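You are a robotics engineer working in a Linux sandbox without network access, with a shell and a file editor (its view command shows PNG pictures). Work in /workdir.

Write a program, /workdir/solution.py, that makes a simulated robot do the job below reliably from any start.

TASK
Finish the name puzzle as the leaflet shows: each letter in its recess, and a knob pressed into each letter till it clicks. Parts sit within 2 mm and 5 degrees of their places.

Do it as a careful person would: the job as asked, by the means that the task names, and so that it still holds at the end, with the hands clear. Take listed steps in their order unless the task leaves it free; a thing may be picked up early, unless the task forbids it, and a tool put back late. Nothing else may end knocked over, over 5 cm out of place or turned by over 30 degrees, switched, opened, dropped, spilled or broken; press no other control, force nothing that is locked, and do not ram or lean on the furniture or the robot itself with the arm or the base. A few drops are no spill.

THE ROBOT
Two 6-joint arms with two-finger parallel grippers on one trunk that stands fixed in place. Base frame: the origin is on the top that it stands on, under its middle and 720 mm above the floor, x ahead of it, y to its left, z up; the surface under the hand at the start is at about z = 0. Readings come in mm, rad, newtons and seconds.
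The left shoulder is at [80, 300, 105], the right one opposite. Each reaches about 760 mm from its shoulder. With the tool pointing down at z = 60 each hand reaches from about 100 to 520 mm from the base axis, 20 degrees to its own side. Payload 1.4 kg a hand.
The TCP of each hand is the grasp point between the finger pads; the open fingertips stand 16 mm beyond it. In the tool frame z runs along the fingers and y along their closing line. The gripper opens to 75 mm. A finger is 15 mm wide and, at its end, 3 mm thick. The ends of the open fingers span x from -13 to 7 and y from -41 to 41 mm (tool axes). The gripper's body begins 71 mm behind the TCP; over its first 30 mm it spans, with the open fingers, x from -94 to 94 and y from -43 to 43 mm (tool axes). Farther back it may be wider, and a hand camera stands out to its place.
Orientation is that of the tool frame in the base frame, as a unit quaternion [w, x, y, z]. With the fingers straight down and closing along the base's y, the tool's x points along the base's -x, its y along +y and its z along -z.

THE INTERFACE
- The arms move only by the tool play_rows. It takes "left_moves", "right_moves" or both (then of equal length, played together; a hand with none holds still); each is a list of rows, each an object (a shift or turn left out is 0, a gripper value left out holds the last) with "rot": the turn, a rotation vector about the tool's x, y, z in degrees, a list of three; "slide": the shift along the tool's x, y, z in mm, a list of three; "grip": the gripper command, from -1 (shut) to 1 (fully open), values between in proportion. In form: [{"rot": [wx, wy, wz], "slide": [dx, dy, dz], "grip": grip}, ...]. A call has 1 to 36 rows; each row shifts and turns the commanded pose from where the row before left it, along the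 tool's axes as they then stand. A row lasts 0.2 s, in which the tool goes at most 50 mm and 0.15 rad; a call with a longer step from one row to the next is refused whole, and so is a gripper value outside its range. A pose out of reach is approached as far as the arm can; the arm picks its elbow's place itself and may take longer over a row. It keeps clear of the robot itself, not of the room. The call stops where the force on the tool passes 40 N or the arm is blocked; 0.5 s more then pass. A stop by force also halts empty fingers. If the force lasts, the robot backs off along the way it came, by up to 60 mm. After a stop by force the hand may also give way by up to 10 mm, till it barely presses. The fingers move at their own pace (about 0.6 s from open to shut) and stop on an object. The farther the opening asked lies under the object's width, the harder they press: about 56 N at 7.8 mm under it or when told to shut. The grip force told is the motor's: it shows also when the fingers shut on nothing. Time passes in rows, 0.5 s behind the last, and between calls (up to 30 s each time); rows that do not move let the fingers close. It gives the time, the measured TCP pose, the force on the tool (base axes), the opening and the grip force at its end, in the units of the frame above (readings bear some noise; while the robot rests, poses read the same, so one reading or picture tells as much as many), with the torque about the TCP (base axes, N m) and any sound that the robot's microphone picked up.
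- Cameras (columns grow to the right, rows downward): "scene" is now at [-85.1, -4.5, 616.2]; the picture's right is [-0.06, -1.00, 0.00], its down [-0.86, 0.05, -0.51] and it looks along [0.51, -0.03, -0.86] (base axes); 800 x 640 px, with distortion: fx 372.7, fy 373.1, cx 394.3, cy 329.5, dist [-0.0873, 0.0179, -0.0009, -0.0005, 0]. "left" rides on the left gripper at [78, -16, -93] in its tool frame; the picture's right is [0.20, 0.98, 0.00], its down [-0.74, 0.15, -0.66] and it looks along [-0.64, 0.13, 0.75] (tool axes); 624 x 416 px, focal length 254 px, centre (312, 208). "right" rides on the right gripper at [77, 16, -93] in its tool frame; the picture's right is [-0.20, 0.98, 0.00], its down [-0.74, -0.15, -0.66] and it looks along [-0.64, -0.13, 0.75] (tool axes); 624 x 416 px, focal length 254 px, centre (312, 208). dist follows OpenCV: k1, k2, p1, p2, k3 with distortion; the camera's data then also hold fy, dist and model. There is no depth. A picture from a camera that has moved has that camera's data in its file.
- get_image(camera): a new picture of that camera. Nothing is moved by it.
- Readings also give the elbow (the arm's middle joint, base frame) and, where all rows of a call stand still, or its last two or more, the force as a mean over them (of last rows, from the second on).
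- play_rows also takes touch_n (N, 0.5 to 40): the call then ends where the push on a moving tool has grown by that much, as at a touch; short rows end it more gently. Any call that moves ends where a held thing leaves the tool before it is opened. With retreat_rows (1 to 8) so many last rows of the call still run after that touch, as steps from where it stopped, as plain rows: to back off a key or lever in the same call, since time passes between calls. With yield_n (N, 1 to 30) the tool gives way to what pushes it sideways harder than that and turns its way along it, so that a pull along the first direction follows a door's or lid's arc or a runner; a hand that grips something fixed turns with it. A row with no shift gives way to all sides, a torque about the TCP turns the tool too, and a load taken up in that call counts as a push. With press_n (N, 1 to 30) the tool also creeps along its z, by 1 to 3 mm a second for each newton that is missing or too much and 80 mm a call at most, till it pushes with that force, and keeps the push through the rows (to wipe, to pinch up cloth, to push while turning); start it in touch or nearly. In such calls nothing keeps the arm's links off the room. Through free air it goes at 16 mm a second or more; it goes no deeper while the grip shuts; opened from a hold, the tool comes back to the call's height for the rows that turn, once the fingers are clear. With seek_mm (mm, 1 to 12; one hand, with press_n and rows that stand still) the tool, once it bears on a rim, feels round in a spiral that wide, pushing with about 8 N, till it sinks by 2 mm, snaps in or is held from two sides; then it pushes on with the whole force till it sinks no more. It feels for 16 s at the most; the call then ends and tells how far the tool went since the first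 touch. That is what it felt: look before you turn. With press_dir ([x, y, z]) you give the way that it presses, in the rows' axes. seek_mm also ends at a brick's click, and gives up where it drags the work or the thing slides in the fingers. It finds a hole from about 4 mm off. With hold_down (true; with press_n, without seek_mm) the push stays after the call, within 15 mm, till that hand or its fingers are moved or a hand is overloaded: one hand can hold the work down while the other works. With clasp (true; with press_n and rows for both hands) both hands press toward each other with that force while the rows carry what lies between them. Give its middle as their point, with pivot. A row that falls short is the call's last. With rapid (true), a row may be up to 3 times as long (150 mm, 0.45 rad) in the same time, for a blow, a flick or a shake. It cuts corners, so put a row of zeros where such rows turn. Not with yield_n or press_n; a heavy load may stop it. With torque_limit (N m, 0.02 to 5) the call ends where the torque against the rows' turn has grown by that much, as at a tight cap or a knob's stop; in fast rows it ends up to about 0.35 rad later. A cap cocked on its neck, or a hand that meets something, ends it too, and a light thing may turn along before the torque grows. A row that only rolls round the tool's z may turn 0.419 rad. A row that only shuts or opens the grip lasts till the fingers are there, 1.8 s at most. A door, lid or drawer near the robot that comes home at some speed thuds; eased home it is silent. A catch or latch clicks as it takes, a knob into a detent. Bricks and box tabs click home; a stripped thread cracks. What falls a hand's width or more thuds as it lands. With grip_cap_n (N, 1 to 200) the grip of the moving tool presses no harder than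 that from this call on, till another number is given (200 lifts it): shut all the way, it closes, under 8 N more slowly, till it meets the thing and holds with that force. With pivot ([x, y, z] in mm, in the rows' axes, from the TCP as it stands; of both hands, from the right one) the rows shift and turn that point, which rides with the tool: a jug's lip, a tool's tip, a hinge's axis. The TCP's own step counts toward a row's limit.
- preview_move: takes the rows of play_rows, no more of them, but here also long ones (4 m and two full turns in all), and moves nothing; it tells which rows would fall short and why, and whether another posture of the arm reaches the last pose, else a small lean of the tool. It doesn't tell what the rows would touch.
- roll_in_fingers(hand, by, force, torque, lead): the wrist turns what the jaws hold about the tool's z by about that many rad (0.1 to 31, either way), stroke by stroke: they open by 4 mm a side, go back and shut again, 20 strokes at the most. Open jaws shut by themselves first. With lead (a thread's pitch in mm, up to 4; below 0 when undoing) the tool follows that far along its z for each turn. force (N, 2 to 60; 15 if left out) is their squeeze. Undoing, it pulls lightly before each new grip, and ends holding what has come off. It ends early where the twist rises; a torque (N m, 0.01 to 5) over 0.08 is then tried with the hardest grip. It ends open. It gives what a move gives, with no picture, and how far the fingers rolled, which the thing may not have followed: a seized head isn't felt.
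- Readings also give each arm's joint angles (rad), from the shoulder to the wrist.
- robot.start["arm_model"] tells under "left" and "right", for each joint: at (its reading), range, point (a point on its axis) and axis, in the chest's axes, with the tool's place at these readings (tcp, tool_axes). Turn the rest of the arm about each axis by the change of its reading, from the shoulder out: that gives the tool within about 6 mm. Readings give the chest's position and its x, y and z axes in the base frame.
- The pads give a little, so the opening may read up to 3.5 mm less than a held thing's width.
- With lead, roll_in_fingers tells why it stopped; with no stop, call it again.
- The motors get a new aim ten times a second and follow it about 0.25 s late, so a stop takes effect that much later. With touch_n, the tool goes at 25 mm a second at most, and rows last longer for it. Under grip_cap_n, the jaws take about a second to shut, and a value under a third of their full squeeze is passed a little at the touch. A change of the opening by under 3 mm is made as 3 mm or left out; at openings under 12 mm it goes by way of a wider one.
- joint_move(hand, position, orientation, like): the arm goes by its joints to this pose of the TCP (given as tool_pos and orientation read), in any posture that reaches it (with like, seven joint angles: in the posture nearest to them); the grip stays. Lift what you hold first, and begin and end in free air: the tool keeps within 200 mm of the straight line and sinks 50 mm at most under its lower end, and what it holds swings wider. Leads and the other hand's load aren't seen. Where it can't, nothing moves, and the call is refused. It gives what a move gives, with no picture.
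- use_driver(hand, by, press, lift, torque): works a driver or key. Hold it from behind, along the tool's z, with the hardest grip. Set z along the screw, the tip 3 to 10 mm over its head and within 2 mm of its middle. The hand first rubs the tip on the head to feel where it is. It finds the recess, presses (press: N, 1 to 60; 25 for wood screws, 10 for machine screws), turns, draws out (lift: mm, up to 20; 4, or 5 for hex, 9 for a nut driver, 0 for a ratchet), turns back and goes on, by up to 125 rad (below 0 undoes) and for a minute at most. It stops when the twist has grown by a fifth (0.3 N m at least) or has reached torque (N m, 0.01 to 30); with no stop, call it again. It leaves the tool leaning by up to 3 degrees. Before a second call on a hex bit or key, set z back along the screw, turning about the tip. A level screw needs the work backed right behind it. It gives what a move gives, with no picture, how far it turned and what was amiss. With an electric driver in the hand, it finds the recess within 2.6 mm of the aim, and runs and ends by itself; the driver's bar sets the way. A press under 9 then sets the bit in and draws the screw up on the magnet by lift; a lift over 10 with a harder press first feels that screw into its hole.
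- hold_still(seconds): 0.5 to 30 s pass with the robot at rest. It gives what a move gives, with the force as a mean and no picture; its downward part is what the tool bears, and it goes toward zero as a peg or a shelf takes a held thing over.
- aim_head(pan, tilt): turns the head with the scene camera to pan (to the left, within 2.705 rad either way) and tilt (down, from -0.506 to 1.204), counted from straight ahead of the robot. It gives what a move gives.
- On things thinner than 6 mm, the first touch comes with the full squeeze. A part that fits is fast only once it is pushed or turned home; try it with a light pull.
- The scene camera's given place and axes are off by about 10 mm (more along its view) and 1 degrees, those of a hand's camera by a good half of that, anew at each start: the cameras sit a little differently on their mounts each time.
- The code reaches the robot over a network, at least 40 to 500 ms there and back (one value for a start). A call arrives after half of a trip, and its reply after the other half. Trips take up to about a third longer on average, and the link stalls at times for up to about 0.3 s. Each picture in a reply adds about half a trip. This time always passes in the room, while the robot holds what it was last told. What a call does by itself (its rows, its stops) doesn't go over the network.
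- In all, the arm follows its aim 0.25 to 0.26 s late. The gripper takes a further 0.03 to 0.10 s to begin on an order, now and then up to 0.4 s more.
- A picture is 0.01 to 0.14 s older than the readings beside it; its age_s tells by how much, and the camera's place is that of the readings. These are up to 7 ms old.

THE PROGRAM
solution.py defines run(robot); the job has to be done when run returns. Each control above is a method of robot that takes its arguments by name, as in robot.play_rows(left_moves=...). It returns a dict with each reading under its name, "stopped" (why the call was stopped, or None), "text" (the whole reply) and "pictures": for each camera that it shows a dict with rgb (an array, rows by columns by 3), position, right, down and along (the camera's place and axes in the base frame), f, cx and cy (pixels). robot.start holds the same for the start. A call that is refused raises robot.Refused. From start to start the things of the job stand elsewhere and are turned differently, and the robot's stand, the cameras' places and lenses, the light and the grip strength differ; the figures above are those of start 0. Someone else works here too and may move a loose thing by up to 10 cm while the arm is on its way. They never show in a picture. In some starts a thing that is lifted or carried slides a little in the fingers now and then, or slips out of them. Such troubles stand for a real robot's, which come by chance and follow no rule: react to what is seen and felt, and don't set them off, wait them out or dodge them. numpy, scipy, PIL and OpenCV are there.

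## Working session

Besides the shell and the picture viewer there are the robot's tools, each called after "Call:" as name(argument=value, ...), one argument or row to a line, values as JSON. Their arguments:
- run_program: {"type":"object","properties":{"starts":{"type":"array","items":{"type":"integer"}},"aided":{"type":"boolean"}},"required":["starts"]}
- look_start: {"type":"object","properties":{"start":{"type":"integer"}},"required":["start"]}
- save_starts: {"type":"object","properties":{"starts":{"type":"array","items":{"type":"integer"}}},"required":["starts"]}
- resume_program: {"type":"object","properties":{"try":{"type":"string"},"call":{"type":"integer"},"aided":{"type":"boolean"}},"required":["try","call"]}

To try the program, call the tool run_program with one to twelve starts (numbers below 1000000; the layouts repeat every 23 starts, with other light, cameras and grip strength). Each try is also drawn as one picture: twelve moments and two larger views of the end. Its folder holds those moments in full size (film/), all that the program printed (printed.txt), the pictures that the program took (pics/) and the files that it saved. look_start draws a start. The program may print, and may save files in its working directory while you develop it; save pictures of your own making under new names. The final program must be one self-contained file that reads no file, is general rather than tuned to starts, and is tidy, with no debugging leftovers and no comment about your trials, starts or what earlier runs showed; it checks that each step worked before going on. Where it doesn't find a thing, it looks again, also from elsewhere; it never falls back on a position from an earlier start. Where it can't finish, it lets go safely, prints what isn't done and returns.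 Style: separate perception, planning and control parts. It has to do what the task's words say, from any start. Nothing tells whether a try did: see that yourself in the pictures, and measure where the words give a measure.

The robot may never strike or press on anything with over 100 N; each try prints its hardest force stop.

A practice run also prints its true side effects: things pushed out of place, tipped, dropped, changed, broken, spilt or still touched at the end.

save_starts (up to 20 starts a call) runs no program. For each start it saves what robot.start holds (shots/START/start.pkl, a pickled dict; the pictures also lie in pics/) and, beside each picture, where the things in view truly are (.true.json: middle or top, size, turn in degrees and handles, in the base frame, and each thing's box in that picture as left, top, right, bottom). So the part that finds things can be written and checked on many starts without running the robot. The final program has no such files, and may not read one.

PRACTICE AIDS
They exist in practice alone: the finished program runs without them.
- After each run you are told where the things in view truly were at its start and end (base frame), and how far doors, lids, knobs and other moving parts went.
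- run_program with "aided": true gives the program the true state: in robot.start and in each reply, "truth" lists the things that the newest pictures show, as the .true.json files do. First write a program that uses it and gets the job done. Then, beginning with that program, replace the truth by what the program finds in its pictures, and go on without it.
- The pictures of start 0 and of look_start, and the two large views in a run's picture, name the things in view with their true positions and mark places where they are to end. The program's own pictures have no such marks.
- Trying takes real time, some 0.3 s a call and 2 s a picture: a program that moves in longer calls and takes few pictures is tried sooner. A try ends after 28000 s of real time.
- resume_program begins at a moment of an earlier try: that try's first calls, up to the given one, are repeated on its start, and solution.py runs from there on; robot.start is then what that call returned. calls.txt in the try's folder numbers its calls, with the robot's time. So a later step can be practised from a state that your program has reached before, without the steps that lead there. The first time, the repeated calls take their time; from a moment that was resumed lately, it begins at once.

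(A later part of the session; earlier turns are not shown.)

View /workdir/dev/m1.png

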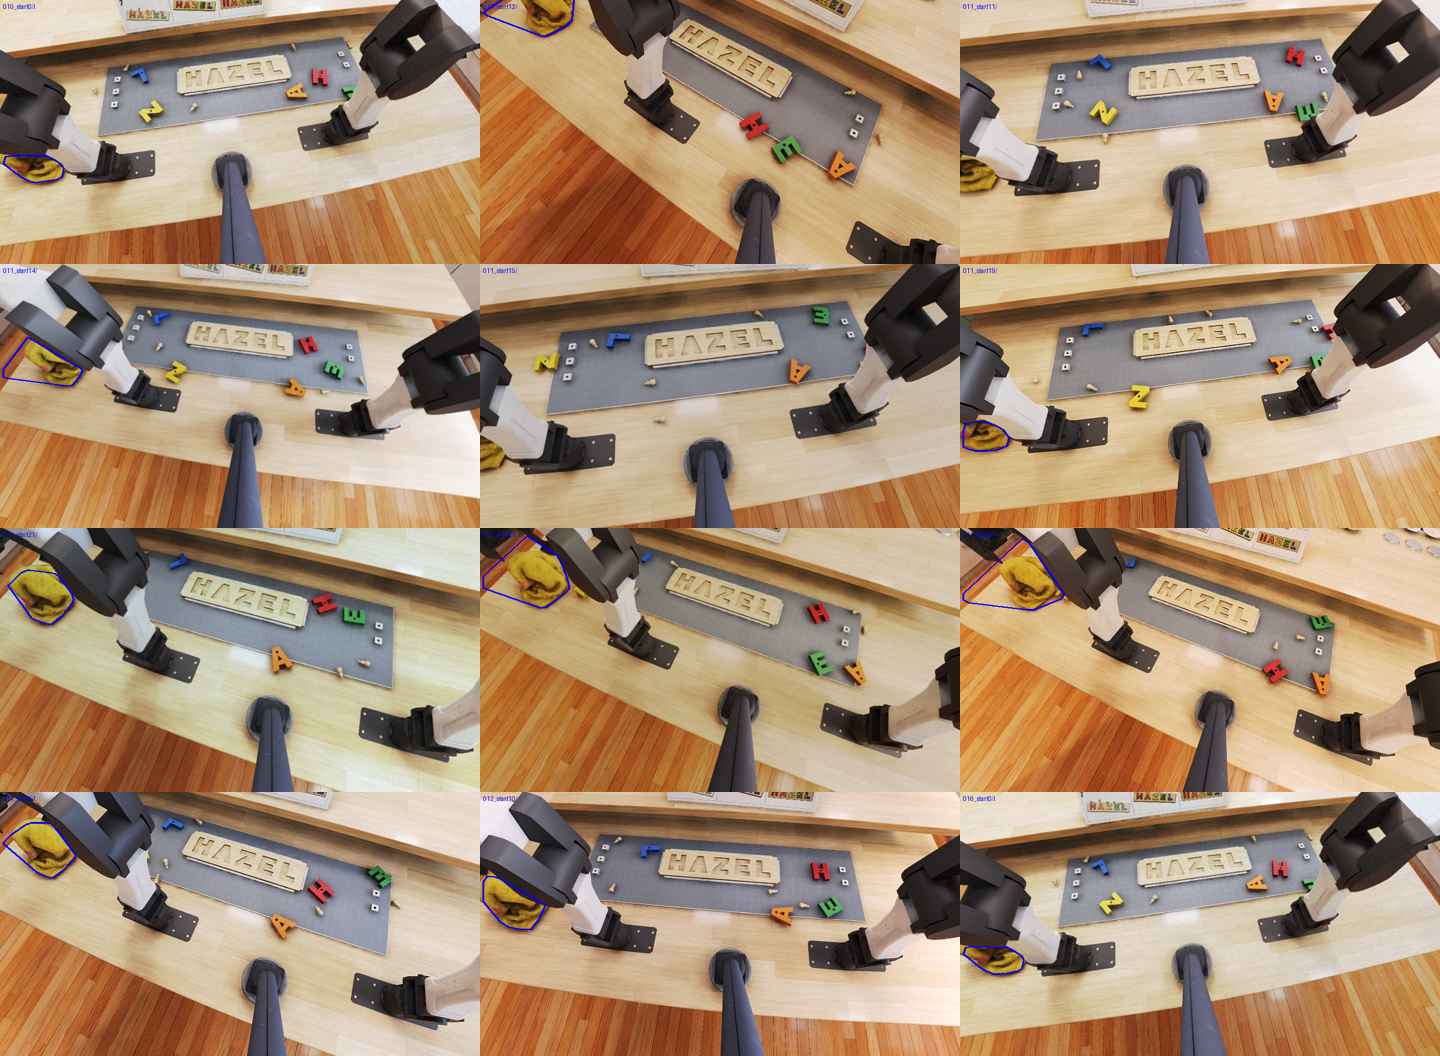

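```bash
cd /workdir/dev/src; cat 10_geometry.py 20_models.py
```

```text
"""Finish the name puzzle: each letter into its recess, then a knob into each letter.

Lengths are in mm and angles in rad.  A pose is a 4 x 4 matrix, in the robot's base frame
unless something else is said; most helpers also take stacks of poses.

The file has five parts: geometry and models, perception, planning, control, and the job.
"""
import itertools
from collections import Counter
from dataclasses import dataclass, replace

import cv2
import numpy as np
from scipy.ndimage import map_coordinates
from scipy.optimize import least_squares
from scipy.spatial.transform import Rotation

# ======================================================================================
# Geometry
# ======================================================================================

X, Y, Z = np.eye(3)
DEG = np.pi / 180
invert = np.linalg.inv


def length(vectors):
    return np.linalg.norm(vectors, axis=-1)


def unit(vectors):
    return vectors / np.maximum(length(vectors), 1e-12)[..., None]


def shift(offset):
    """The pose that only shifts."""
    offset = np.asarray(offset, float)
    result = np.tile(np.eye(4), offset.shape[:-1] + (1, 1))
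    result[..., :3, 3] = offset
    return result


def turn(axis, angle):
    """The pose that only turns about a unit axis."""
    cross = np.zeros((4, 4))
    cross[:3, :3] = np.cross(np.eye(3), axis)
    angle = np.asarray(angle, float)[..., None, None]
    return np.eye(4) + np.sin(angle) * cross + (1 - np.cos(angle)) * (cross @ cross)


def twist(vector):
    """The pose of a shift and a rotation vector."""
    vector = np.asarray(vector, float)
    return shift(vector[:3]) @ turn(unit(vector[3:]), length(vector[3:]))


def untwist(pose):
    """The shift and the rotation vector of a pose."""
    return np.concatenate([pose[..., :3, 3], Rotation.from_matrix(pose[..., :3, :3]).as_rotvec()], axis=-1)


def carry(pose, points):
    """Points given in a pose's frame, in the frame around it."""
    points = np.asarray(points, float)
    if pose.ndim == 2:
        return points @ pose[:3, :3].T + pose[:3, 3]
    if points.ndim == 1:
        return pose[..., :3, :3] @ points + pose[..., :3, 3]
    return points @ np.swapaxes(pose[..., :3, :3], -1, -2) + pose[..., None, :3, 3]


def place(pose):
    return pose[..., :3, 3]


def heading(pose):
    return np.arctan2(pose[..., 1, 0], pose[..., 0, 0])


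def raised(pose, height):
    return shift(height * Z) @ pose


def at_height(points, z):
    """Points of a plane, given a third coordinate."""
    points = np.asarray(points, float)
    return np.concatenate([points[..., :2], np.broadcast_to(z, points.shape[:-1])[..., None]], axis=-1)


def between(start, end, shares):
    """Poses on the straight way from one pose to another."""
    step = untwist(invert(start) @ end)
    return start @ shift(np.multiply.outer(shares, step[:3])) @ turn(unit(step[3:]), np.multiply(shares, length(step[3:])))


def rectangle(left, right, near, far):
    return np.array([(left, near), (right, near), (right, far), (left, far)], float)


def circle(count):
    angles = np.arange(count) * 2 * np.pi / count
    return np.stack([np.cos(angles), np.sin(angles)], axis=1)


def sides(polygon):
    """Directions, outward normals and lengths of an anticlockwise polygon's sides."""
    steps = np.roll(polygon, -1, axis=0) - polygon
    along = unit(steps)
    return along, along[:, ::-1] * [1, -1], length(steps)


def grown(polygon, margin):
    normals = sides(polygon)[1]
    before = np.roll(normals, 1, axis=0)
    return polygon + margin * (normals + before) / (1 + (normals * before).sum(1))[:, None]


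def along_sides(polygon, spacing, from_corner):
    """Points along a polygon, off its corners, with their sides' directions and normals."""
    rows = []
    for corner, along, normal, size in zip(polygon, *sides(polygon)):
        count = max(1, int((size - 2 * from_corner) / spacing) + 1)
        for distance in size / 2 + spacing * (np.arange(count) - (count - 1) / 2):
            rows.append((corner + distance * along, along, normal))
    return np.moveaxis(np.array(rows), 1, 0)


def hull(points):
    return cv2.convexHull(np.asarray(points, np.float32))[:, 0]


def depth_in(polygon, points):
    """How far points lie inside a polygon; below zero outside."""
    outline = polygon.astype(np.float32)
    return np.array([cv2.pointPolygonTest(outline, (float(p[0]), float(p[1])), True) for p in points])


# ======================================================================================
# Models: the robot
# ======================================================================================

HANDS = ("left", "right")
SIDE = {"left": 1.0, "right": -1.0}
FINGERS_DOWN = np.diag([-1.0, 1.0, -1.0, 1.0])
FULL_OPENING = 75.0
FINGER_END = 16.0

# Joints: yaw, shoulder, elbow, wrist pitch, wrist side, roll.
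JOINT_LOW = np.array([-2.5, -1.536, 0.035, -1.536, -1.536, -2.059])
JOINT_HIGH = np.array([2.5, 2.059, 3.054, 1.536, 1.536, 2.059])
SHOULDER = np.array([20.0, 0.0, 105.0])
UPPER_ARM = 264.0
FOREARM = np.array([245.0, 0.0, 60.0])
FOOT_PLATE = rectangle(-36, 36, -100, 100)
WRIST_LINK = 74.0
WRIST_TO_TCP = np.array([44.0, 0.0, 166.3])

# A finger in the tool frame, with y counted outward from its pad.
FINGER_OUTER_EDGE = np.array([(7.26, 2.56, 16.12), (7.32, 7.42, -11.38), (7.65, 25.4, -55.44)])
FINGER_PAD_EDGE = np.array([(6.54, 0.1, 16.03), (-4.75, -0.09, 15.59), (-53.73, 1.53, -41.0)])
FINGER_BALLS = np.array(
    [(x, 1.3, 14.7, 1.3) for x in (5.6, 1.0, -3.8)]
    + [(x, y, z, y) for xs, y, z in (((5, -2, -8), 1.9, 10), ((4.5, -4, -12), 2.5, 4), ((4, -7, -18), 3.3, -4),
                                     ((3, -11, -26), 4.5, -14), ((0, -18, -36), 7.5, -28), ((-3, -30, -58), 11, -44),
                                     ((-5, -45, -84), 13, -60)) for x in xs])


def arm_foot(hand):
    return np.array([60.0, 300.0 * SIDE[hand], 0.0])


def link_poses(hand, joints):
    """Poses of the upper arm, the forearm, the wrist and the tool."""
    yaw, shoulder, elbow, pitch, side, roll = np.moveaxis(joints, -1, 0)
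    upper = shift(arm_foot(hand)) @ turn(Z, yaw) @ shift(SHOULDER) @ turn(Y, shoulder)
    fore = upper @ shift(UPPER_ARM * Z) @ turn(Y, elbow - np.pi / 2)
    wrist = fore @ shift(FOREARM) @ turn(Y, pitch - np.pi / 2) @ shift(-WRIST_LINK * Z)
    return upper, fore, wrist, wrist @ turn(X, side) @ turn(Z, roll) @ FINGERS_DOWN @ shift(WRIST_TO_TCP)


def tool_pose(hand, joints):
    return link_poses(hand, joints)[3]


def solve_joints(hand, tool):
    """Joint angles for a tool pose, whatever the joints' ranges; NaN beyond the arm's length."""
    x, y, z = np.moveaxis(carry(tool, -WRIST_TO_TCP) - arm_foot(hand), -1, 0)
    yaw = np.arctan2(y, x)
    rest = turn(Z, -yaw) @ tool @ FINGERS_DOWN
    side = -np.arcsin(np.clip(rest[..., 1, 2], -1, 1))
    lean = np.arctan2(rest[..., 0, 2], rest[..., 2, 2])
    roll = np.arctan2(rest[..., 1, 0], rest[..., 1, 1])
    out = np.hypot(x, y) - SHOULDER[0] + WRIST_LINK * np.sin(lean)
    up = z - SHOULDER[2] + WRIST_LINK * np.cos(lean)
    span = np.hypot(out, up)
    cosine = (UPPER_ARM ** 2 + span ** 2 - length(FOREARM) ** 2) / (2 * UPPER_ARM * span)
    shoulder = np.arctan2(out, up) - np.arccos(np.where(np.abs(cosine) < 0.99, cosine, np.nan))
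    slope = np.arctan2(FOREARM[2], FOREARM[0]) - np.arctan2(up - UPPER_ARM * np.cos(shoulder),
                                                            out - UPPER_ARM * np.sin(shoulder))
    return np.stack([yaw, shoulder, slope - shoulder + np.pi / 2, lean - slope + np.pi / 2, side, roll], axis=-1)


def joint_room(joints):
    """The least angle left to the end of a joint's range."""
    return np.nan_to_num(np.minimum(joints - JOINT_LOW, JOINT_HIGH - joints).min(axis=-1), nan=-1.0)


class Chain:
    """An arm's true kinematics, with the errors of its joint readings.

    Its terms are each joint's offset, gain and play, and the offsets of its foot and its tool.
    """
    MIDDLE = np.array([0.0, 0.2, 1.8, 1.1, 0.0, 0.0])
    USUAL = np.array([np.zeros(6), np.zeros(6), np.array([-3.1, -0.5, 0, -0.2, -0.7, -1.0]) * 1e-3,
                      (2.0, 0, -0.8, 0, -0.014, 0), (-1.1, 0, -1.5, 0, 0, 0)])
    SPREAD = np.array([np.full(6, 0.03), np.full(6, 0.003), np.full(6, 0.0006),
                       (7.0, 7.0, 1.3, 0.006, 0.006, 0.001), (0.6, 0.6, 0.8, 0.003, 0.003, 0.003)])

    def __init__(self, hand):
        self.hand = hand
        self.set_terms(self.USUAL)

    def set_terms(self, terms):
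        self.offset, self.gain, self.play = terms[:3]
        self.foot = shift(arm_foot(self.hand)) @ twist(terms[3]) @ shift(-arm_foot(self.hand))
        self.tool_offset = twist(terms[4])

    def error(self, joints, trend):
        """What to add to joint readings; trend is the way that each joint last moved."""
        return self.offset + self.gain * (joints - self.MIDDLE) + self.play * trend

    def links(self, joints):
        upper, fore, wrist, tool = link_poses(self.hand, joints)
        return [self.foot @ link for link in (upper, fore, wrist, tool @ self.tool_offset)]

    def tool(self, joints):
        return self.foot @ tool_pose(self.hand, joints) @ self.tool_offset

    def jacobian(self, joints, point):
        """How a point of the tool moves with each joint, one row for each."""
        places = carry(self.tool(joints + np.vstack([np.zeros(6), 1e-5 * np.eye(6)])), point)
        return (places[1:] - places[0]) / 1e-5

    def joints_for(self, tool):
        return solve_joints(self.hand, invert(self.foot) @ tool @ invert(self.tool_offset))


def finger_points(points, side, opening):
    """Points of the finger on one side, in the tool frame."""
    return points[:, :3] * [1, side, 1] + side * opening / 2 * Y


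def finger_balls(opening):
    """Balls (x, y, z, radius) that cover both fingers, in the tool frame."""
    return np.vstack([np.c_[finger_points(FINGER_BALLS, side, opening), FINGER_BALLS[:, 3]] for side in (-1, 1)])


def body_balls(hand):
    """Balls that cover the gripper's body and its camera, in the tool frame."""
    side = SIDE[hand]
    return np.array([(x, y, -79, 11) for x in (0, -44, -84) for y in (-35, 0, 35)]
                    + [(-44, 0, z, 32) for z in (-105, -135, -166)]
                    + [(-78, 0, -100, 16), (84, -16 * side, -102, 24), (45, -8 * side, -112, 9), (15, 0, -116, 9)], float)


NO_LOAD = np.zeros((0, 4))
WRIST_BALLS = np.array([(0, 0, WRIST_LINK, 42), (52, 0, 0, 42), (62, 0, 15, 40)], float)
FOREARM_BALLS = np.array([(0, 0, 0, 55), (80, 0, 30, 45), (165, 0, 45, 42)], float)

# ======================================================================================
# Models: the puzzle and its work place
# ======================================================================================

# A letter's frame lies in the middle of its underside, x along the name and y up the letter.
NAME = "HAZEL"
OUTLINES = {name: np.array(points, float) for name, points in {
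    "H": [(-23, -28), (-8, -28), (-8, -7.6), (8, -7.6), (8, -28), (23, -28), (23, 28), (8, 28), (8, 7.6), (-8, 7.6),
          (-8, 28), (-23, 28)],
    "A": [(-26, -28), (-10.6, -28), (-7.4, -17.6), (7.4, -17.6), (10.6, -28), (26, -28), (9, 28), (-9, 28)],
    "Z": [(-22, -28), (22, -28), (22, -14), (-2, -14), (22, 14.8), (22, 28), (-22, 28), (-22, 14), (2, 14), (-22, -14.8)],
    "E": [(-21, -28), (21, -28), (21, -14.8), (-6, -14.8), (-6, -6.6), (15, -6.6), (15, 6.6), (-6, 6.6), (-6, 14.8),
          (21, 14.8), (21, 28), (-21, 28)],
    "L": [(-20, -28), (20, -28), (20, -12.8), (-4, -12.8), (-4, 28), (-20, 28)]}.items()}
HOLES = {"H": (0.0, 0.0), "A": (0.0, 15.1), "Z": (0.0, 0.0), "E": (-11.0, 0.0), "L": (-12.0, -8.4)}
LETTER_THICKNESS = 15.0
LETTER_BEVEL = 0.9
# Range of hue; and how rich the wood or the board can be in that hue, at the least and at the most.
COLOURS = {"H": (332, 369, 0.07, 0.2), "A": (12, 42, 0.25, 0.5), "Z": (42, 66, 0.25, 0.5),
           "E": (85, 165, 0.06, 0.1), "L": (203, 240, 0.07, 0.2)}

# The base's frame lies in the middle of its top, with its axes like those of a seated letter.
RECESS_PLACES = {"H": -128.0, "A": -61.0, "Z": 5.0, "E": 69.0, "L": 131.0}
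RECESS_DEPTH = 4.25
RECESS_RIM = 0.95
RECESS_CHAMFER = 0.55
BASE_TOP = 18.0
BASE_OUTLINE = rectangle(-175, 175, -46, 46)
BOARD_TOP = 6.0
BOARD_OUTLINE = rectangle(-420, 420, -140, 100)
STOP_TOP = 16.0
STOPS_OUTLINE = rectangle(-181, 181, -52, 52)
STAND_PLACES = np.array([(-375, -50), (-375, -5), (-375, 40), (375, -25), (375, 20)], float)
STAND_OUTLINE = rectangle(-9, 9, -9, 9)
# A higher table, the shelf, overhangs the board; the leaflet leans back on it.
SHELF_FRONT, SHELF_UNDERSIDE, SHELF_TOP = 105.0, 104.0, 140.0
LEAFLET_LEAN = 36 * DEG

# A knob's frame lies in the middle of its head, with z toward the peg.  Profile: (z, radius).
KNOB_PROFILE = np.array([(-6.45, 3.9), (-5.6, 5.5), (-4.4, 6.3), (-3.3, 6.55), (2.6, 6.55), (4.2, 5.95), (6.0, 4.35),
                         (7.3, 4.05), (9.5, 4.45), (13.65, 5.35), (13.65, 2.85), (20.5, 2.8), (21.5, 2.2)])
HEAD_RADIUS = 6.5
KNOB_MIDDLE = 7.0 * Z
KNOB_SHOULDER = 13.65
KNOB_TIP = 21.5
KNOB_DROOP = 7 * DEG
PEG_LENGTH = KNOB_TIP - KNOB_SHOULDER


def seat_pose(base, name):
    """The pose of a letter that lies in its recess."""
    return base @ shift([RECESS_PLACES[name], 0, -RECESS_DEPTH])


def lying_knob(head, direction, droop=KNOB_DROOP):
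    """The pose of a knob whose peg points in a direction of the table and droops."""
    return shift(head) @ turn(Z, direction) @ turn(Y, np.pi / 2 + np.asarray(droop))


def standing_knob(mouth):
    """The pose of a knob that stands in a hole, from the pose of the hole's mouth."""
    return mouth @ FINGERS_DOWN @ shift(-KNOB_SHOULDER * Z)


def swing_of(held):
    """How far a held knob's peg points from the tool's z toward its x."""
    return np.arctan2(held[..., 0, 2], held[..., 2, 2])


@dataclass(eq=False)
class Knob:
    """A knob, and how clearly it was last seen."""
    pose: np.ndarray
    clarity: float = 1.0
    name = "knob"
    foot = KNOB_TIP * Z
    shell = np.vstack([at_height(circle(12) * radius, z) for z, radius in KNOB_PROFILE])
    balls = np.array([(0, 0, 0, 6.5), (0, 0, 10.5, 5), (0, 0, 18.5, 3)], float)

    @property
    def middle(self):
        return carry(self.pose, KNOB_MIDDLE)

    def solids(self):
        """Outlines on the table, each with the heights of its bottom and its top."""
        shell = carry(self.pose, self.shell)
        return [(hull(shell[:, :2]), shell[:, 2].min(), shell[:, 2].max())]


@dataclass(eq=False)
class Letter:
    """A letter; it has no pose while its place is unknown."""
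    name: str
    pose: np.ndarray = None
    clarity: float = 0.0
    seated: bool = False
    has_knob: bool = False
    clicked: bool = False
    foot = np.zeros(3)

    @property
    def middle(self):
        return carry(self.pose, LETTER_THICKNESS / 2 * Z)

    @property
    def mouth(self):
        return self.pose @ shift([*HOLES[self.name], LETTER_THICKNESS])

    @property
    def shell(self):
        return np.vstack([at_height(OUTLINES[self.name], z) for z in (0, LETTER_THICKNESS)])

    @property
    def balls(self):
        points = along_sides(grown(OUTLINES[self.name], -2), 10, 0)[0]
        return np.c_[at_height(points, 2.0), np.full(len(points), 2.0)]

    def solids(self):
        shell = carry(self.pose, self.shell)
        own = [(face[:, :2], shell[:, 2].min(), shell[:, 2].max()) for face in np.split(shell, 2)]
        return own + (Knob(standing_knob(self.mouth)).solids() if self.has_knob else [])


class Workplace:
    """What is known of the table: the base, the letters, the loose knobs, and other things that lie about."""

    def __init__(self, base):
        self.base = base
        self.letters = {name: Letter(name) for name in NAME}
        self.knobs = []
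        self.clutter = []

    @property
    def parts(self):
        return [letter for letter in self.letters.values() if letter.pose is not None] + self.knobs

    @property
    def stands(self):
        """The mouths of the holes in the stands that are meant for the knobs."""
        return self.base @ shift(at_height(STAND_PLACES, STOP_TOP - BASE_TOP))

    def forget(self, part):
        if part in self.knobs:
            self.knobs.remove(part)
        elif isinstance(part, Letter):
            part.pose, part.clarity, part.seated = None, 0.0, False

    def is_all_known(self):
        letters = self.letters.values()
        knobs = sum(letter.has_knob for letter in letters) + sum(knob.clarity > 0.5 for knob in self.knobs)
        return all(letter.pose is not None for letter in letters) and knobs >= len(NAME)

    def on_table(self, outline):
        """An outline of the base's frame in the table's coordinates."""
        return carry(self.base, at_height(outline, 0))[..., :2]

    def floor(self, points, margin=0.0):
        """The height of what lies under points: the table, the board, a stop or the base."""
        local = carry(invert(self.base), at_height(points, BASE_TOP))[..., :2]
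        levels = ((BOARD_OUTLINE, BOARD_TOP), (STOPS_OUTLINE, STOP_TOP), (BASE_OUTLINE, BASE_TOP))
        return np.max([top * np.all((local > outline[0] - margin) & (local < outline[2] + margin), axis=-1)
                       for outline, top in levels], axis=0)

    def in_work_area(self, points):
        local = carry(invert(self.base), points)
        return (np.abs(local[..., 0]) < 600) & (local[..., 1] > -290) & (local[..., 1] < 190)
```

```bash
cd /workdir/dev/src; cat 70_control.py 95_dev.py; cat ../build.sh
```

```text
# ======================================================================================
# Control
# ======================================================================================

FIRM_GRIP, LIGHT_GRIP = 50.0, 4.0
HARDEST_PUSH = 34.0


class Setback(Exception):
    """A step did not go as planned; what is known has to be checked before another try."""


def require(condition, trouble):
    if not condition:
        raise Setback(trouble)


class Arm:
    """One arm with its hand camera.  Its poses are the true ones, by the calibration."""
    # How far each joint comes to rest behind its command, and its stiffness in N mm per rad.
    FRICTION_LAG = np.array([4.0, 11.0, 10.0, 9.0, 8.0, 7.0]) * 1e-3
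    STIFFNESS = np.array([80.0, 80.0, 80.0, 15.0, 12.0, 12.0]) * 1e3

    def __init__(self, robot, hand):
        self.robot, self.hand, self.chain = robot, hand, Chain(hand)
        self.snaps = 0
        self.note(robot.start)
        self.direction = np.zeros(6)
        self.lose_command()
        picture = robot.start["pictures"][hand]
        self.stated_mount = invert(tool_pose(hand, self.readings)) @ stated_pose(picture)
        self.camera_on_tool = self.stated_mount
        self.lens = Lens(picture)
        self.lens.hide_hand(self.stated_mount, FULL_OPENING, 20)
        self.part = self.held = None  # what the fingers hold, and its pose in the tool's frame

    # ---- state

    def note(self, reply):
        angles, side = reply[self.hand + "_joint angles"], SIDE[self.hand]
        pose = tool_pose(self.hand, np.array([-side * angles[0], angles[1], angles[3], angles[4],
                                              side * (angles[5] - np.pi / 2), side * angles[6]]))
        pose[:3, 3] = reply[self.hand + "_tool_pos"]  # it is read more finely than the joints
        self.readings = solve_joints(self.hand, pose)
        self.opening = reply[self.hand + "_gripper_width"]
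        self.force = np.linalg.norm(reply[self.hand + "_contact_force"])
        self.snaps += any(sound in str(reply.get("heard")) for sound in ("snap", "click"))
        self.reply = reply  #DEV
        if reply.get("heard"): trace("HEARD", reply["heard"])  #DEV

    @property
    def trend(self):
        return np.tanh((self.command - self.readings) / 0.004)

    @property
    def joints(self):
        return self.readings + self.chain.error(self.readings, self.trend)

    @property
    def tool(self):
        return self.chain.tool(self.joints)

    @property
    def load(self):
        """Balls that cover what the fingers hold, in the tool's frame."""
        return NO_LOAD if self.part is None else np.c_[carry(self.held, self.part.balls[:, :3]), self.part.balls[:, 3]]

    def picture(self):
        picture = self.robot.get_image(camera=self.hand)["pictures"][self.hand]
        self.readings = solve_joints(self.hand, stated_pose(picture) @ invert(self.stated_mount))
        return picture

    def look(self, margin=3):
        """A new view, in which the hand is marked as hidden with a margin in pixels."""
        picture = self.picture()
        view = View(picture, self.tool @ self.camera_on_tool)
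        view.hide_hand(self.camera_on_tool, self.opening, margin)
        trace_view(self, picture, view)  #DEV
        return view

    # ---- commands

    def play(self, rows, **options):
        """Play rows, all of which have to come through."""
        try:
            reply = self.robot.play_rows(**{self.hand + "_moves": rows}, **options)
        except self.robot.Refused as refusal:
            raise Setback(f"a move was refused: {refusal}") from None
        self.note(reply)
        if reply["stopped"] or any("out of reach" in key for key in reply):
            trace("STOPPED", reply["text"][:900])  #DEV
            self.lose_command()
            raise Setback(f"the {self.hand} arm was stopped: {reply['stopped'] or 'out of reach'}")

    def send(self, commands):
        """Give the joints commands, one a row."""
        poses = tool_pose(self.hand, np.vstack([self.command, commands]))
        rows = [{"slide": step[:3].tolist(), "rot": (step[3:] / DEG).tolist()} for step in untwist(invert(poses[:-1]) @ poses[1:])]
        for first in range(0, len(rows), 36):
            self.play(rows[first:first + 36])
            self.command = commands[min(first + 36, len(rows)) - 1]
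        trace_play(self, len(rows))  #DEV

    def lose_command(self):
        self.command, self.command_known = self.readings, False
        self.droop = np.zeros(6)

    def regain_command(self):
        """After a stop the commanded pose is only roughly known; set it anew where the hand is."""
        if not self.command_known:
            pose = tool_pose(self.hand, self.readings)
            x, y, z, w = Rotation.from_matrix(pose[:3, :3]).as_quat().tolist()
            self.command = self.readings
            try:
                self.note(self.robot.joint_move(hand=self.hand, position=place(pose).tolist(), orientation=[w, x, y, z]))
                self.command_known = True
            except self.robot.Refused:  # the rough command has to do till the hand is in free air
                trace("REFUSED joint_move")  #DEV
                pass

    def grip(self, opening, force=200.0):
        """Open to a width, or shut with a force."""
        if opening < 1 or abs(opening - self.opening) > 1.5:
            self.play([{"grip": float(np.clip(2 * opening / FULL_OPENING - 1, -1, 1))}, {}, {}], grip_cap_n=force)

    def let_go(self, gap):
        """Open the fingers by a gap on each side."""
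        self.part = self.held = None
        self.grip(self.opening + 2 + 2 * gap)

    # ---- quick moves, good to some mm

    def move(self, path):
        """Take the true joints along a path, one posture a row.

        The commands lead each joint by its friction and by the droop that the last move showed.
        """
        self.regain_command()
        commands, reached = [], self.joints
        for joints in path:
            moving = np.abs(joints - reached) > 0.0005
            self.direction = np.where(moving, np.sign(joints - reached), self.direction)
            reached = np.where(moving, joints, reached)
            lead = self.droop + self.FRICTION_LAG * self.direction
            commands.append(reached - self.chain.error(reached, np.tanh(lead / 0.004)) + lead)
        self.send(commands + commands[-1:])
        self.droop = np.clip(self.command - self.readings - self.FRICTION_LAG * self.direction, -0.03, 0.03)

    def travel(self, waypoints):
        """Go through true joint angles, easing into and out of each."""
        path = []
        for start, end in zip(waypoints, waypoints[1:]):
            poses = tool_pose(self.hand, np.linspace(start, end, 21))
            steps = untwist(invert(poses[:-1]) @ poses[1:])
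            count = int(20 * max(length(steps[:, :3]).max() / 26, length(steps[:, 3:]).max() / 0.085)) + 2
            shares = np.linspace(0, 1, count + 1)[1:]
            path += [start + (end - start) * (share - 0.4 * np.sin(2 * np.pi * share) / (2 * np.pi)) for share in shares]
        self.droop = np.zeros(6)
        self.move(path)

    def slide(self, goal, step=10.0):
        """Take the tool straight to a pose, so many mm a row."""
        way = untwist(invert(self.tool) @ goal)
        count = int(max(length(way[:3]) / step, length(way[3:]) / 0.06)) + 1
        path = self.chain.joints_for(between(self.tool, goal, np.linspace(0, 1, count + 1)[1:]))
        require(joint_room(path).min() > -0.06, f"a pose is beyond the {self.hand} arm's reach")
        self.move(np.clip(path, JOINT_LOW + 0.01, JOINT_HIGH - 0.01))

    def rise(self, height):
        self.slide(raised(self.tool, height))

    # ---- fine moves, led by the readings

    def miss(self, goal, point):
        """How far a point of the tool is from where a goal pose has it, in the base's axes."""
        return carry(goal, point) - carry(self.tool, point)

    def steer(self, aim, point, onward):
        """One step of a slow loop that draws the tool to an aim, and moves it on to the next one."""
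        frame = shift(point)
        miss = untwist(invert(self.tool @ frame) @ aim @ frame)
        step = frame @ twist(np.r_[np.clip(0.7 * miss[:3], -2.5, 2.5), np.clip(0.5 * miss[3:], -0.01, 0.01)]) @ invert(frame)
        command = solve_joints(self.hand, tool_pose(self.hand, self.command) @ step @ invert(aim) @ onward)
        require(joint_room(command) > 0, f"a pose is beyond the {self.hand} arm's reach")
        self.send(joint_line(self.command, command, 0.05)[1:])

    def guide(self, path, point):
        """Take the tool closely along a path of poses."""
        for aim, onward in zip(path, path[1:]):
            self.steer(aim, point, onward)
            trace("      guide", self.miss(onward, point), D(invert(self.tool) @ onward)[3:])  #DEV

    def lower(self, goal, point, tolerance, step, clear=0.0):
        """Come down on a pose till something is in the way, and tell the height that is left.

        Near the height at which the way is no longer clear, the tool goes slowly, and only while in line.
        The push that tells of a touch is taken off again.
        """
        lead, unloaded = -5.0, self.command  # at first the joints may have to turn back through their friction
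        for _ in range(int(-self.miss(goal, point)[2] / step) + 26):
            miss = self.miss(goal, point)
            height, off = -miss[2], length(miss[:2]) / (tolerance + max(-miss[2] - clear - 4, 0) / 5)
            trace("      lower", lead, miss, untwist(invert(self.tool) @ goal)[3:] / DEG)  #DEV
            if height < 0.8 and (off < 1 or clear > 0):
                break
            if lead > 9:
                self.send(joint_line(self.command, unloaded, 0.02)[1:])
                break
            drop = np.clip(max(abs(height - clear), lead) / 2, 0.8, step) * np.clip(2 - off, 0, 1) * (height > 0.8)
            self.steer(raised(goal, height), point, raised(goal, height - drop))
            sunk = height + self.miss(goal, point)[2]
            lead, unloaded = (0.0, self.command) if sunk > max(0.6 * drop, 0.5) else (lead + drop - sunk, unloaded)
        return -self.miss(goal, point)[2]

    def press(self, point, travel):
        """Press down at a point of the tool ever harder, till a snap is heard or the point has gone some way.

        Each joint is led by what its share of the force bends it.  The force is taken off again.
        """
        command, start, snaps = self.command, self.tool, self.snaps
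        for _ in range(20):
            gone = length(self.miss(start, point))
            if self.snaps > snaps or gone > travel or self.force > HARDEST_PUSH:
                break
            force = np.clip((HARDEST_PUSH - self.force) / 4, 1.5, 4.0)
            lead = -force * self.chain.jacobian(self.joints, point)[:, 2] / self.STIFFNESS
            self.send(joint_line(self.command, self.command + lead, 0.01)[1:])
            trace("      press", self.miss(start, point), self.force)  #DEV
        self.send(joint_line(self.command, command, 0.02)[1:])
        return gone


class Body:
    """Both arms and the head, moving about a work place."""

    def __init__(self, robot):
        self.robot = robot
        self.arms = [Arm(robot, hand) for hand in HANDS]
        self.workplace = None

    def obstacles(self, *without):
        """All that is on the table, but for some parts and what the hands hold."""
        return Obstacles(self.workplace, [*without, *(arm.part for arm in self.arms)])

    def nearest_arms(self, point):
        """The arms, the one that works best at a point first."""
        return sorted(self.arms, key=lambda arm: abs(length(arm_foot(arm.hand) - point) - 260))

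    def travel(self, arm, joints, margin):
        require(joint_room(joints) > 0, f"a pose is beyond the {arm.hand} arm's reach")
        obstacles = self.obstacles()
        waypoints = plan_path(arm.joints, joints, lambda path: obstacles.room_of_all(arm.chain, path, arm.opening, arm.load), margin)
        require(waypoints, f"the {arm.hand} arm has no free path")
        arm.travel(waypoints)

    def park(self, arm):
        if joint_distance(arm.joints, parking_joints(arm.hand)) > 0.15:
            self.travel(arm, parking_joints(arm.hand), 20)

    def go(self, arm, joints, margin=14.0):
        """Take an arm somewhere, with the other one out of its way."""
        for other in self.arms:
            if other is not arm:
                self.park(other)
        self.travel(arm, joints, margin)

    def hover(self, arm, tool, height):
        self.go(arm, arm.chain.joints_for(raised(tool, height)))

    def overview(self, pan):
        """The scene camera's view of the table in a direction."""
        self.robot.aim_head(pan=float(pan), tilt=1.02)
        picture = self.robot.get_image(camera="scene")["pictures"]["scene"]
        view = View(picture, stated_pose(picture))
        trace_view(None, picture, view)  #DEV
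        return view


import pickle, time, zlib  #DEV
np.set_printoptions(precision=2, suppress=True, linewidth=200)  #DEV
LOG = []  #DEV
PLAYS = []  #DEV
NOTES = []  #DEV
def trace(*a): NOTES.append(f"[{len(LOG)}] " + " ".join(f"{x:.2f}" if isinstance(x, float) else str(x) for x in a)); open("trace.txt", "a").write(NOTES[-1] + "\n")  #DEV
def trace_view(arm, picture, view): LOG.append(dict(hand=arm and arm.hand, picture=picture, pose=view.pose, opening=arm and arm.opening, mount=arm and arm.camera_on_tool, tool=arm and arm.tool, time=arm and arm.reply["time_s"]))  #DEV
def trace_save(**k): pickle.dump(dict(views=LOG, plays=PLAYS, **k), open("log.pkl", "wb"))  #DEV
def trace_play(a, n): PLAYS.append(dict(hand=a.hand, n=n, cmd=a.command, q=a.readings, tool=a.tool, f=a.reply[a.hand + "_contact_force"], t=a.reply[a.hand + "_wrist_torque"], time=a.reply["time_s"], note=len(NOTES)))  #DEV
def D(p): return untwist(p) * [1, 1, 1, 57.3, 57.3, 57.3]  #DEV
class Counted:  #DEV
    def __init__(s, robot, n=0): s.r, s.n, s.start, s.Refused = robot, n, robot.start, robot.Refused  #DEV
    def __getattr__(s, k):  #DEV
        def call(**a):  #DEV
            s.n += 1  #DEV
            return getattr(s.r, k)(**a)  #DEV
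        return call  #DEV
def _module():  #DEV
    import sys, types  #DEV
    for n in (__name__, "<run_path>"): m = sys.modules.setdefault(n, types.ModuleType(n)); m.__dict__.update(globals())  #DEV
def checkpoint(job):  #DEV
    _module(); r = job.body.robot; p = pickle.Pickler(open(f"ck{r.n}.pkl", "wb")); p.persistent_id = lambda o: "robot" if o is r else None; p.dump(job); trace("checkpoint", r.n)  #DEV
def restore(robot, path):  #DEV
    _module(); r = Counted(robot, int(path.split("ck")[-1][:-4])); u = pickle.Unpickler(open(path, "rb")); u.persistent_load = lambda _: r; return u.load()  #DEV
#!/bin/bash
# build.sh [extra file]   -> solution.py with dev hooks ;  build.sh final -> without
cd /workdir
if [ "$1" = final ]; then cat dev/src/[1-8]*.py | grep -v '#DEV$' > solution.py
else cat dev/src/*.py > dev/lib.py; cat dev/lib.py $1 > solution.py; fi
python -m py_compile solution.py && wc -l solution.py
```

```bash
cd /workdir/dev/src; sed -n 1,300p 80_job.py
```

```text
# ======================================================================================
# The job: looking about
# ======================================================================================


class Scout:
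    """Moves the cameras about, and keeps what is known of the work place up to date."""

    def __init__(self, body):
        self.body = body
        self.knobs_on_base = False  # whether a knob may have come to lie on the base
        self.eyes = []  # where the cameras have looked from

    @property
    def workplace(self):
        return self.body.workplace

    def get_bearings(self):
        """Find the base, calibrate both arms on it, and look for the parts."""
        for arm in self.body.arms:
            arm.travel([arm.joints, parking_joints(arm.hand)])
        overview, rough = self.find_base()
        self.body.workplace = Workplace(rough)
        self.workplace.clutter = find_clutter(overview, self.workplace)
        calibration = Calibration([arm.chain for arm in self.body.arms], rough)
        for arm in self.body.nearest_arms(place(rough)):
            self.calibrate(arm, calibration)
        overview.move_to(scene_correction(overview, self.workplace.base, rough) @ overview.pose)
        self.note_letters(overview, place(rough), 540)
        self.search(self.body.nearest_arms(place(rough))[1].tool[:3, 3], 60)

    def find_base(self):
        """A wide view with the base near its middle, and the base's rough pose."""
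        aims = [0.1, -0.3, 0.5, 0.3, -0.1]
        for _ in range(len(aims)):
            pan = aims.pop(0)
            overview = self.body.overview(pan)
            base = find_base_roughly(overview)
            if base is not None:
                aims.insert(0, np.arctan2(base[1, 3], base[0, 3] + 100))
                if abs(aims[0] - pan) < 0.2:
                    return overview, base
        raise Setback("the puzzle's base is not to be seen")

    def calibrate(self, arm, calibration):
        """Look at the base from several postures, to learn the camera's mount and the joints' errors."""
        shots, sightings = [], []
        for _ in range(3):
            for joints in calibration_views(arm, self.body.obstacles(), 7):
                try:
                    self.body.go(arm, joints, margin=28)
                    shots.append((arm.picture(), arm.readings, arm.trend, arm.tool))
                except Setback as setback:
                    print(f"A view is left out: {setback}.")
            mount = find_mount([shot[0] for shot in shots], arm.stated_mount, arm.opening) if shots else None
            sightings = [] if mount is None else [self.sight_base(arm, mount, *shot) for shot in shots]
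            sightings = [sighting for sighting in sightings if sighting]
            if len(sightings) >= 5:
                break
        require(len(sightings) >= 2, f"the {arm.hand} arm could not be calibrated")
        arm.camera_on_tool = mount
        arm.lens.hide_hand(mount, FULL_OPENING, 6)
        for sighting in sightings:
            calibration.add(arm.chain, *sighting)
        calibration.solve()
        self.workplace.base = calibration.base
        trace("calibrated", arm.hand, len(sightings), place(self.workplace.base), heading(self.workplace.base) / DEG, np.std(calibration.residuals(calibration.scaled)[63:]))  #DEV

    def sight_base(self, arm, mount, picture, readings, trend, tool):
        """What a picture of the base tells the calibration; or None."""
        view = View(picture, tool @ mount)
        view.hide_hand(mount, arm.opening)
        fit = find_base(view, self.workplace.base)
        trace("   base", fit.support, fit.count, D(invert(self.workplace.base) @ fit.pose))  #DEV
        if fit.support < 0.7 or fit.count < 50:
            return None
        tool_on_base = invert(fit.pose) @ tool
        return readings, trend, tool_on_base, trust_moved(fit.information, tool_on_base)

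    def note_letters(self, view, near, radius):
        for letter in self.workplace.letters.values():
            fit = None if letter.seated else find_letter(view, letter.name, self.workplace, near, radius)
            if fit and (fit.support * fit.count > letter.clarity or fit.support > 0.8 and length(place(fit.pose) - letter.middle) > 25):
                letter.pose, letter.clarity = fit.pose, fit.support * fit.count
                trace("   letter", letter.name, place(fit.pose), heading(fit.pose) / DEG, fit.pose[2, :2] / DEG, fit.support, fit.count)  #DEV

    def note_knobs(self, view, near, radius):
        for knob in find_knobs(view, self.workplace, near, radius, self.knobs_on_base):
            known = [other for other in self.workplace.knobs if length(other.middle - knob.middle) < 18]
            if all(knob.clarity > other.clarity for other in known):
                self.workplace.knobs = [other for other in self.workplace.knobs if other not in known] + [knob]
            trace("   knob", knob.clarity, knob.middle, knob.pose[:3, 2], len(known)); LOG[-1].setdefault("knobs", []).append(knob.pose)  #DEV

    def look(self, arm):
        view = arm.look()
        view.hide_knobs(self.workplace)
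        self.eyes.append(view.eye)
        return view

    def look_from(self, arm, joints):
        arm.grip(FULL_OPENING)
        self.body.go(arm, joints, margin=20)
        return self.look(arm)

    def search(self, near, margin):
        """Look over the board and a margin round it, from a place on, till all the parts are known."""
        if self.workplace.is_all_known():
            return
        views = survey_views(self.body.arms, survey_cells(self.workplace, margin), self.body.obstacles())
        arm = None
        while views and not self.workplace.is_all_known():
            nearest = np.argmin([length(middle - near) + 250 * (other is not arm) for other, _, middle in views])
            arm, joints, near = views.pop(nearest)
            try:
                view = self.look_from(arm, joints)
            except Setback as setback:
                print(f"A view is left out: {setback}.")
                continue
            self.note_letters(view, at_height(view.eye, 0), 270)
            self.note_knobs(view, at_height(view.eye, 0), 270)
        trace("searched", len(views), [letter.name for letter in self.workplace.letters.values() if letter.pose is not None], [(round(float(k.clarity), 2), k.middle.round()) for k in self.workplace.knobs])  #DEV

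    def look_at(self, part):
        viewpoint = close_view(self.body.nearest_arms(part.middle), part, self.body.obstacles(), self.eyes[-2:])
        if viewpoint is None:
            self.workplace.forget(part)
            raise Setback(f"no camera gets near the {part.name}")
        return self.look_from(*viewpoint)

    def inspect_letter(self, letter):
        """Find out from near by where a letter is now, and whether that is its recess."""
        if letter.pose is None:
            self.search(place(self.workplace.base), 140)
            require(letter.pose is not None, f"the {letter.name} is not to be found")
        before = replace(letter)
        at_recess = length(before.middle - place(seat_pose(self.workplace.base, letter.name))) < 15
        for attempt in range(2):
            view = self.look_at(before if letter.pose is None else letter)
            if at_recess and self.confirm_seat(view, letter):
                return
            self.workplace.forget(letter)
            self.note_letters(view, before.middle, 150)
            self.note_knobs(view, before.middle, 90)
            if letter.pose is not None and (attempt or not at_recess and length(letter.middle - before.middle) < 40):
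                return
        self.search(before.middle, 60)
        raise Setback(f"the {letter.name} is no longer where it was")

    def confirm_seat(self, view, letter):
        letter.seated = seat_misfit(view, letter.name, self.workplace) < 2.5
        if letter.seated:
            letter.pose = seat_pose(self.workplace.base, letter.name)
        return letter.seated

    def inspect_knob(self, knob):
        """The knob as it is now seen from near by."""
        for _ in range(2):
            view = self.look_at(knob)
            self.workplace.forget(knob)
            self.note_knobs(view, knob.middle, 150)
            found = [other for other in self.workplace.knobs if length(other.middle - knob.middle) < 30]
            if found:
                return min(found, key=lambda other: length(other.middle - knob.middle))
            if self.workplace.is_all_known():
                break
        self.search(knob.middle, 60)
        raise Setback("a knob is no longer where it was")

    def review(self):
        """Look over the seated letters once more; those that aren't seen in place count as loose again."""
        doubtful = [letter for letter in self.workplace.letters.values() if letter.seated]
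        while doubtful:
            view = self.look_at(doubtful[0])
            self.confirm_seat(view, doubtful[0])
            doubtful = [letter for letter in doubtful[1:] if seat_misfit(view, letter.name, self.workplace) > 2]


# ======================================================================================
# The job: handling the parts
# ======================================================================================


class Job:
    """Works through the leaflet's steps; each is checked, and begun anew after a setback."""
    TRIES = 10

    def __init__(self, robot):
        self.body = Body(robot)
        self.scout = Scout(self.body)
        self.tries = Counter()
        self.setbacks = 0

    @property
    def workplace(self):
        return self.body.workplace

    def run(self):
        try:
            self.scout.get_bearings()
            checkpoint(self)  #DEV
            self.work()
        except Setback as setback:
            print(f"The work can't go on: {setback}.")
        self.stand_back()

    def work(self):
        for _ in range(2):
            while steps := self.open_steps():
                self.try_step(*steps[0])
                checkpoint(self)  #DEV
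            self.scout.review()
            if not self.open_steps():
                break

    def open_steps(self):
        """The steps that can still be tried, in the leaflet's order."""
        letters = self.workplace.letters.values()
        steps = [(self.do_letter, letter) for letter in letters if not letter.seated]
        steps += [(self.press_knob if letter.has_knob else self.do_knob, letter)
                  for letter in letters if letter.seated and not letter.clicked]
        return [step for step in steps if self.tries[step[0].__name__, step[1].name] < self.TRIES]

    def try_step(self, step, letter):
        self.tries[step.__name__, letter.name] += 1
        trace("=====", step.__name__, letter.name, max(arm.reply["time_s"] for arm in self.body.arms))  #DEV
        try:
            step(letter)
            self.setbacks = 0
        except Setback as setback:
            print(f"Setback at the {letter.name}: {setback}.")
            trace("SETBACK", setback)  #DEV
            self.setbacks += 1
            self.free_hands()

    def free_hands(self):
        """After a setback: lay down what a hand still holds, and get the fingers clear."""
        for arm in self.body.arms:
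            try:
                if arm.part is not None:
                    arm.grip(0, FIRM_GRIP)
                if arm.part is not None and arm.opening > 6:
                    arm.rise(np.clip(75 - arm.tool[2, 3], 0, LOW_HOVER))
                    self.lay_down(arm, plan_laying(arm, self.body.obstacles()))
            except Setback as setback:
                print(f"Setback while laying a part down: {setback}.")
            try:
                if arm.part is not None:
                    self.note_fall(arm)
                    arm.let_go(5)
                if arm.tool[2, 3] < 65:
                    arm.rise(LOW_HOVER)
            except Setback as setback:
                print(f"Setback while freeing the {arm.hand} hand: {setback}.")

    def note_fall(self, arm):
        """A part that has left the fingers is taken to lie under them, till it is seen again."""
        part = arm.part
        part.pose, part.clarity = arm.tool @ arm.held, min(part.clarity, 0.6)
        part.pose = raised(part.pose, self.workplace.floor(part.middle) + HEAD_RADIUS - part.middle[2])
        self.scout.knobs_on_base |= part.name == "knob" and self.workplace.floor(part.middle, 25) > BOARD_TOP

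    def stand_back(self):
        """Take the hands clear, and tell what is not done."""
        if self.workplace is None:
            print("Not done: the whole puzzle.")
            return
        self.free_hands()
        for arm in self.body.arms:
            try:
                self.body.park(arm)
            except Setback as setback:
                print(f"The {arm.hand} arm stays where it is: {setback}.")
        letters = self.workplace.letters.values()
        undone = [f"the {letter.name} is not in its recess" for letter in letters if not letter.seated]
        undone += [f"no knob has clicked into the {letter.name}" for letter in letters if not letter.clicked]
        print(f"Not done: {'; '.join(undone)}." if undone else "The puzzle is finished.")

    # ---- what is done with letters and knobs alike

    def choose(self, moves):
        """The best move; after setbacks, chance has a say, so that other ways get tried."""
        return min(moves, key=lambda move: move.cost + RANDOM.uniform(0, 1.5 * self.setbacks))

    def shut_on(self, arm, part, width):
        """Shut the fingers on a part that lies between them."""
        arm.grip(0, FIRM_GRIP)
        trace("   grip", arm.opening, width)  #DEV
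        if not -5 < arm.opening - width < 4:
            arm.let_go(6)
            raise Setback(f"the fingers did not get hold of the {part.name}")
        arm.part, arm.held = part, invert(arm.tool) @ part.pose

    def check_hold(self, arm):
        """See how a part sits in the fingers now; the view is given back for further use."""
        require(arm.opening > 6, f"the {arm.part.name} has slipped out")
        if isinstance(arm.part, Knob):
            view = arm.look(margin=1)
            held = find_held_knob(view, arm.tool, arm.held)
        else:
            view = arm.look()
```

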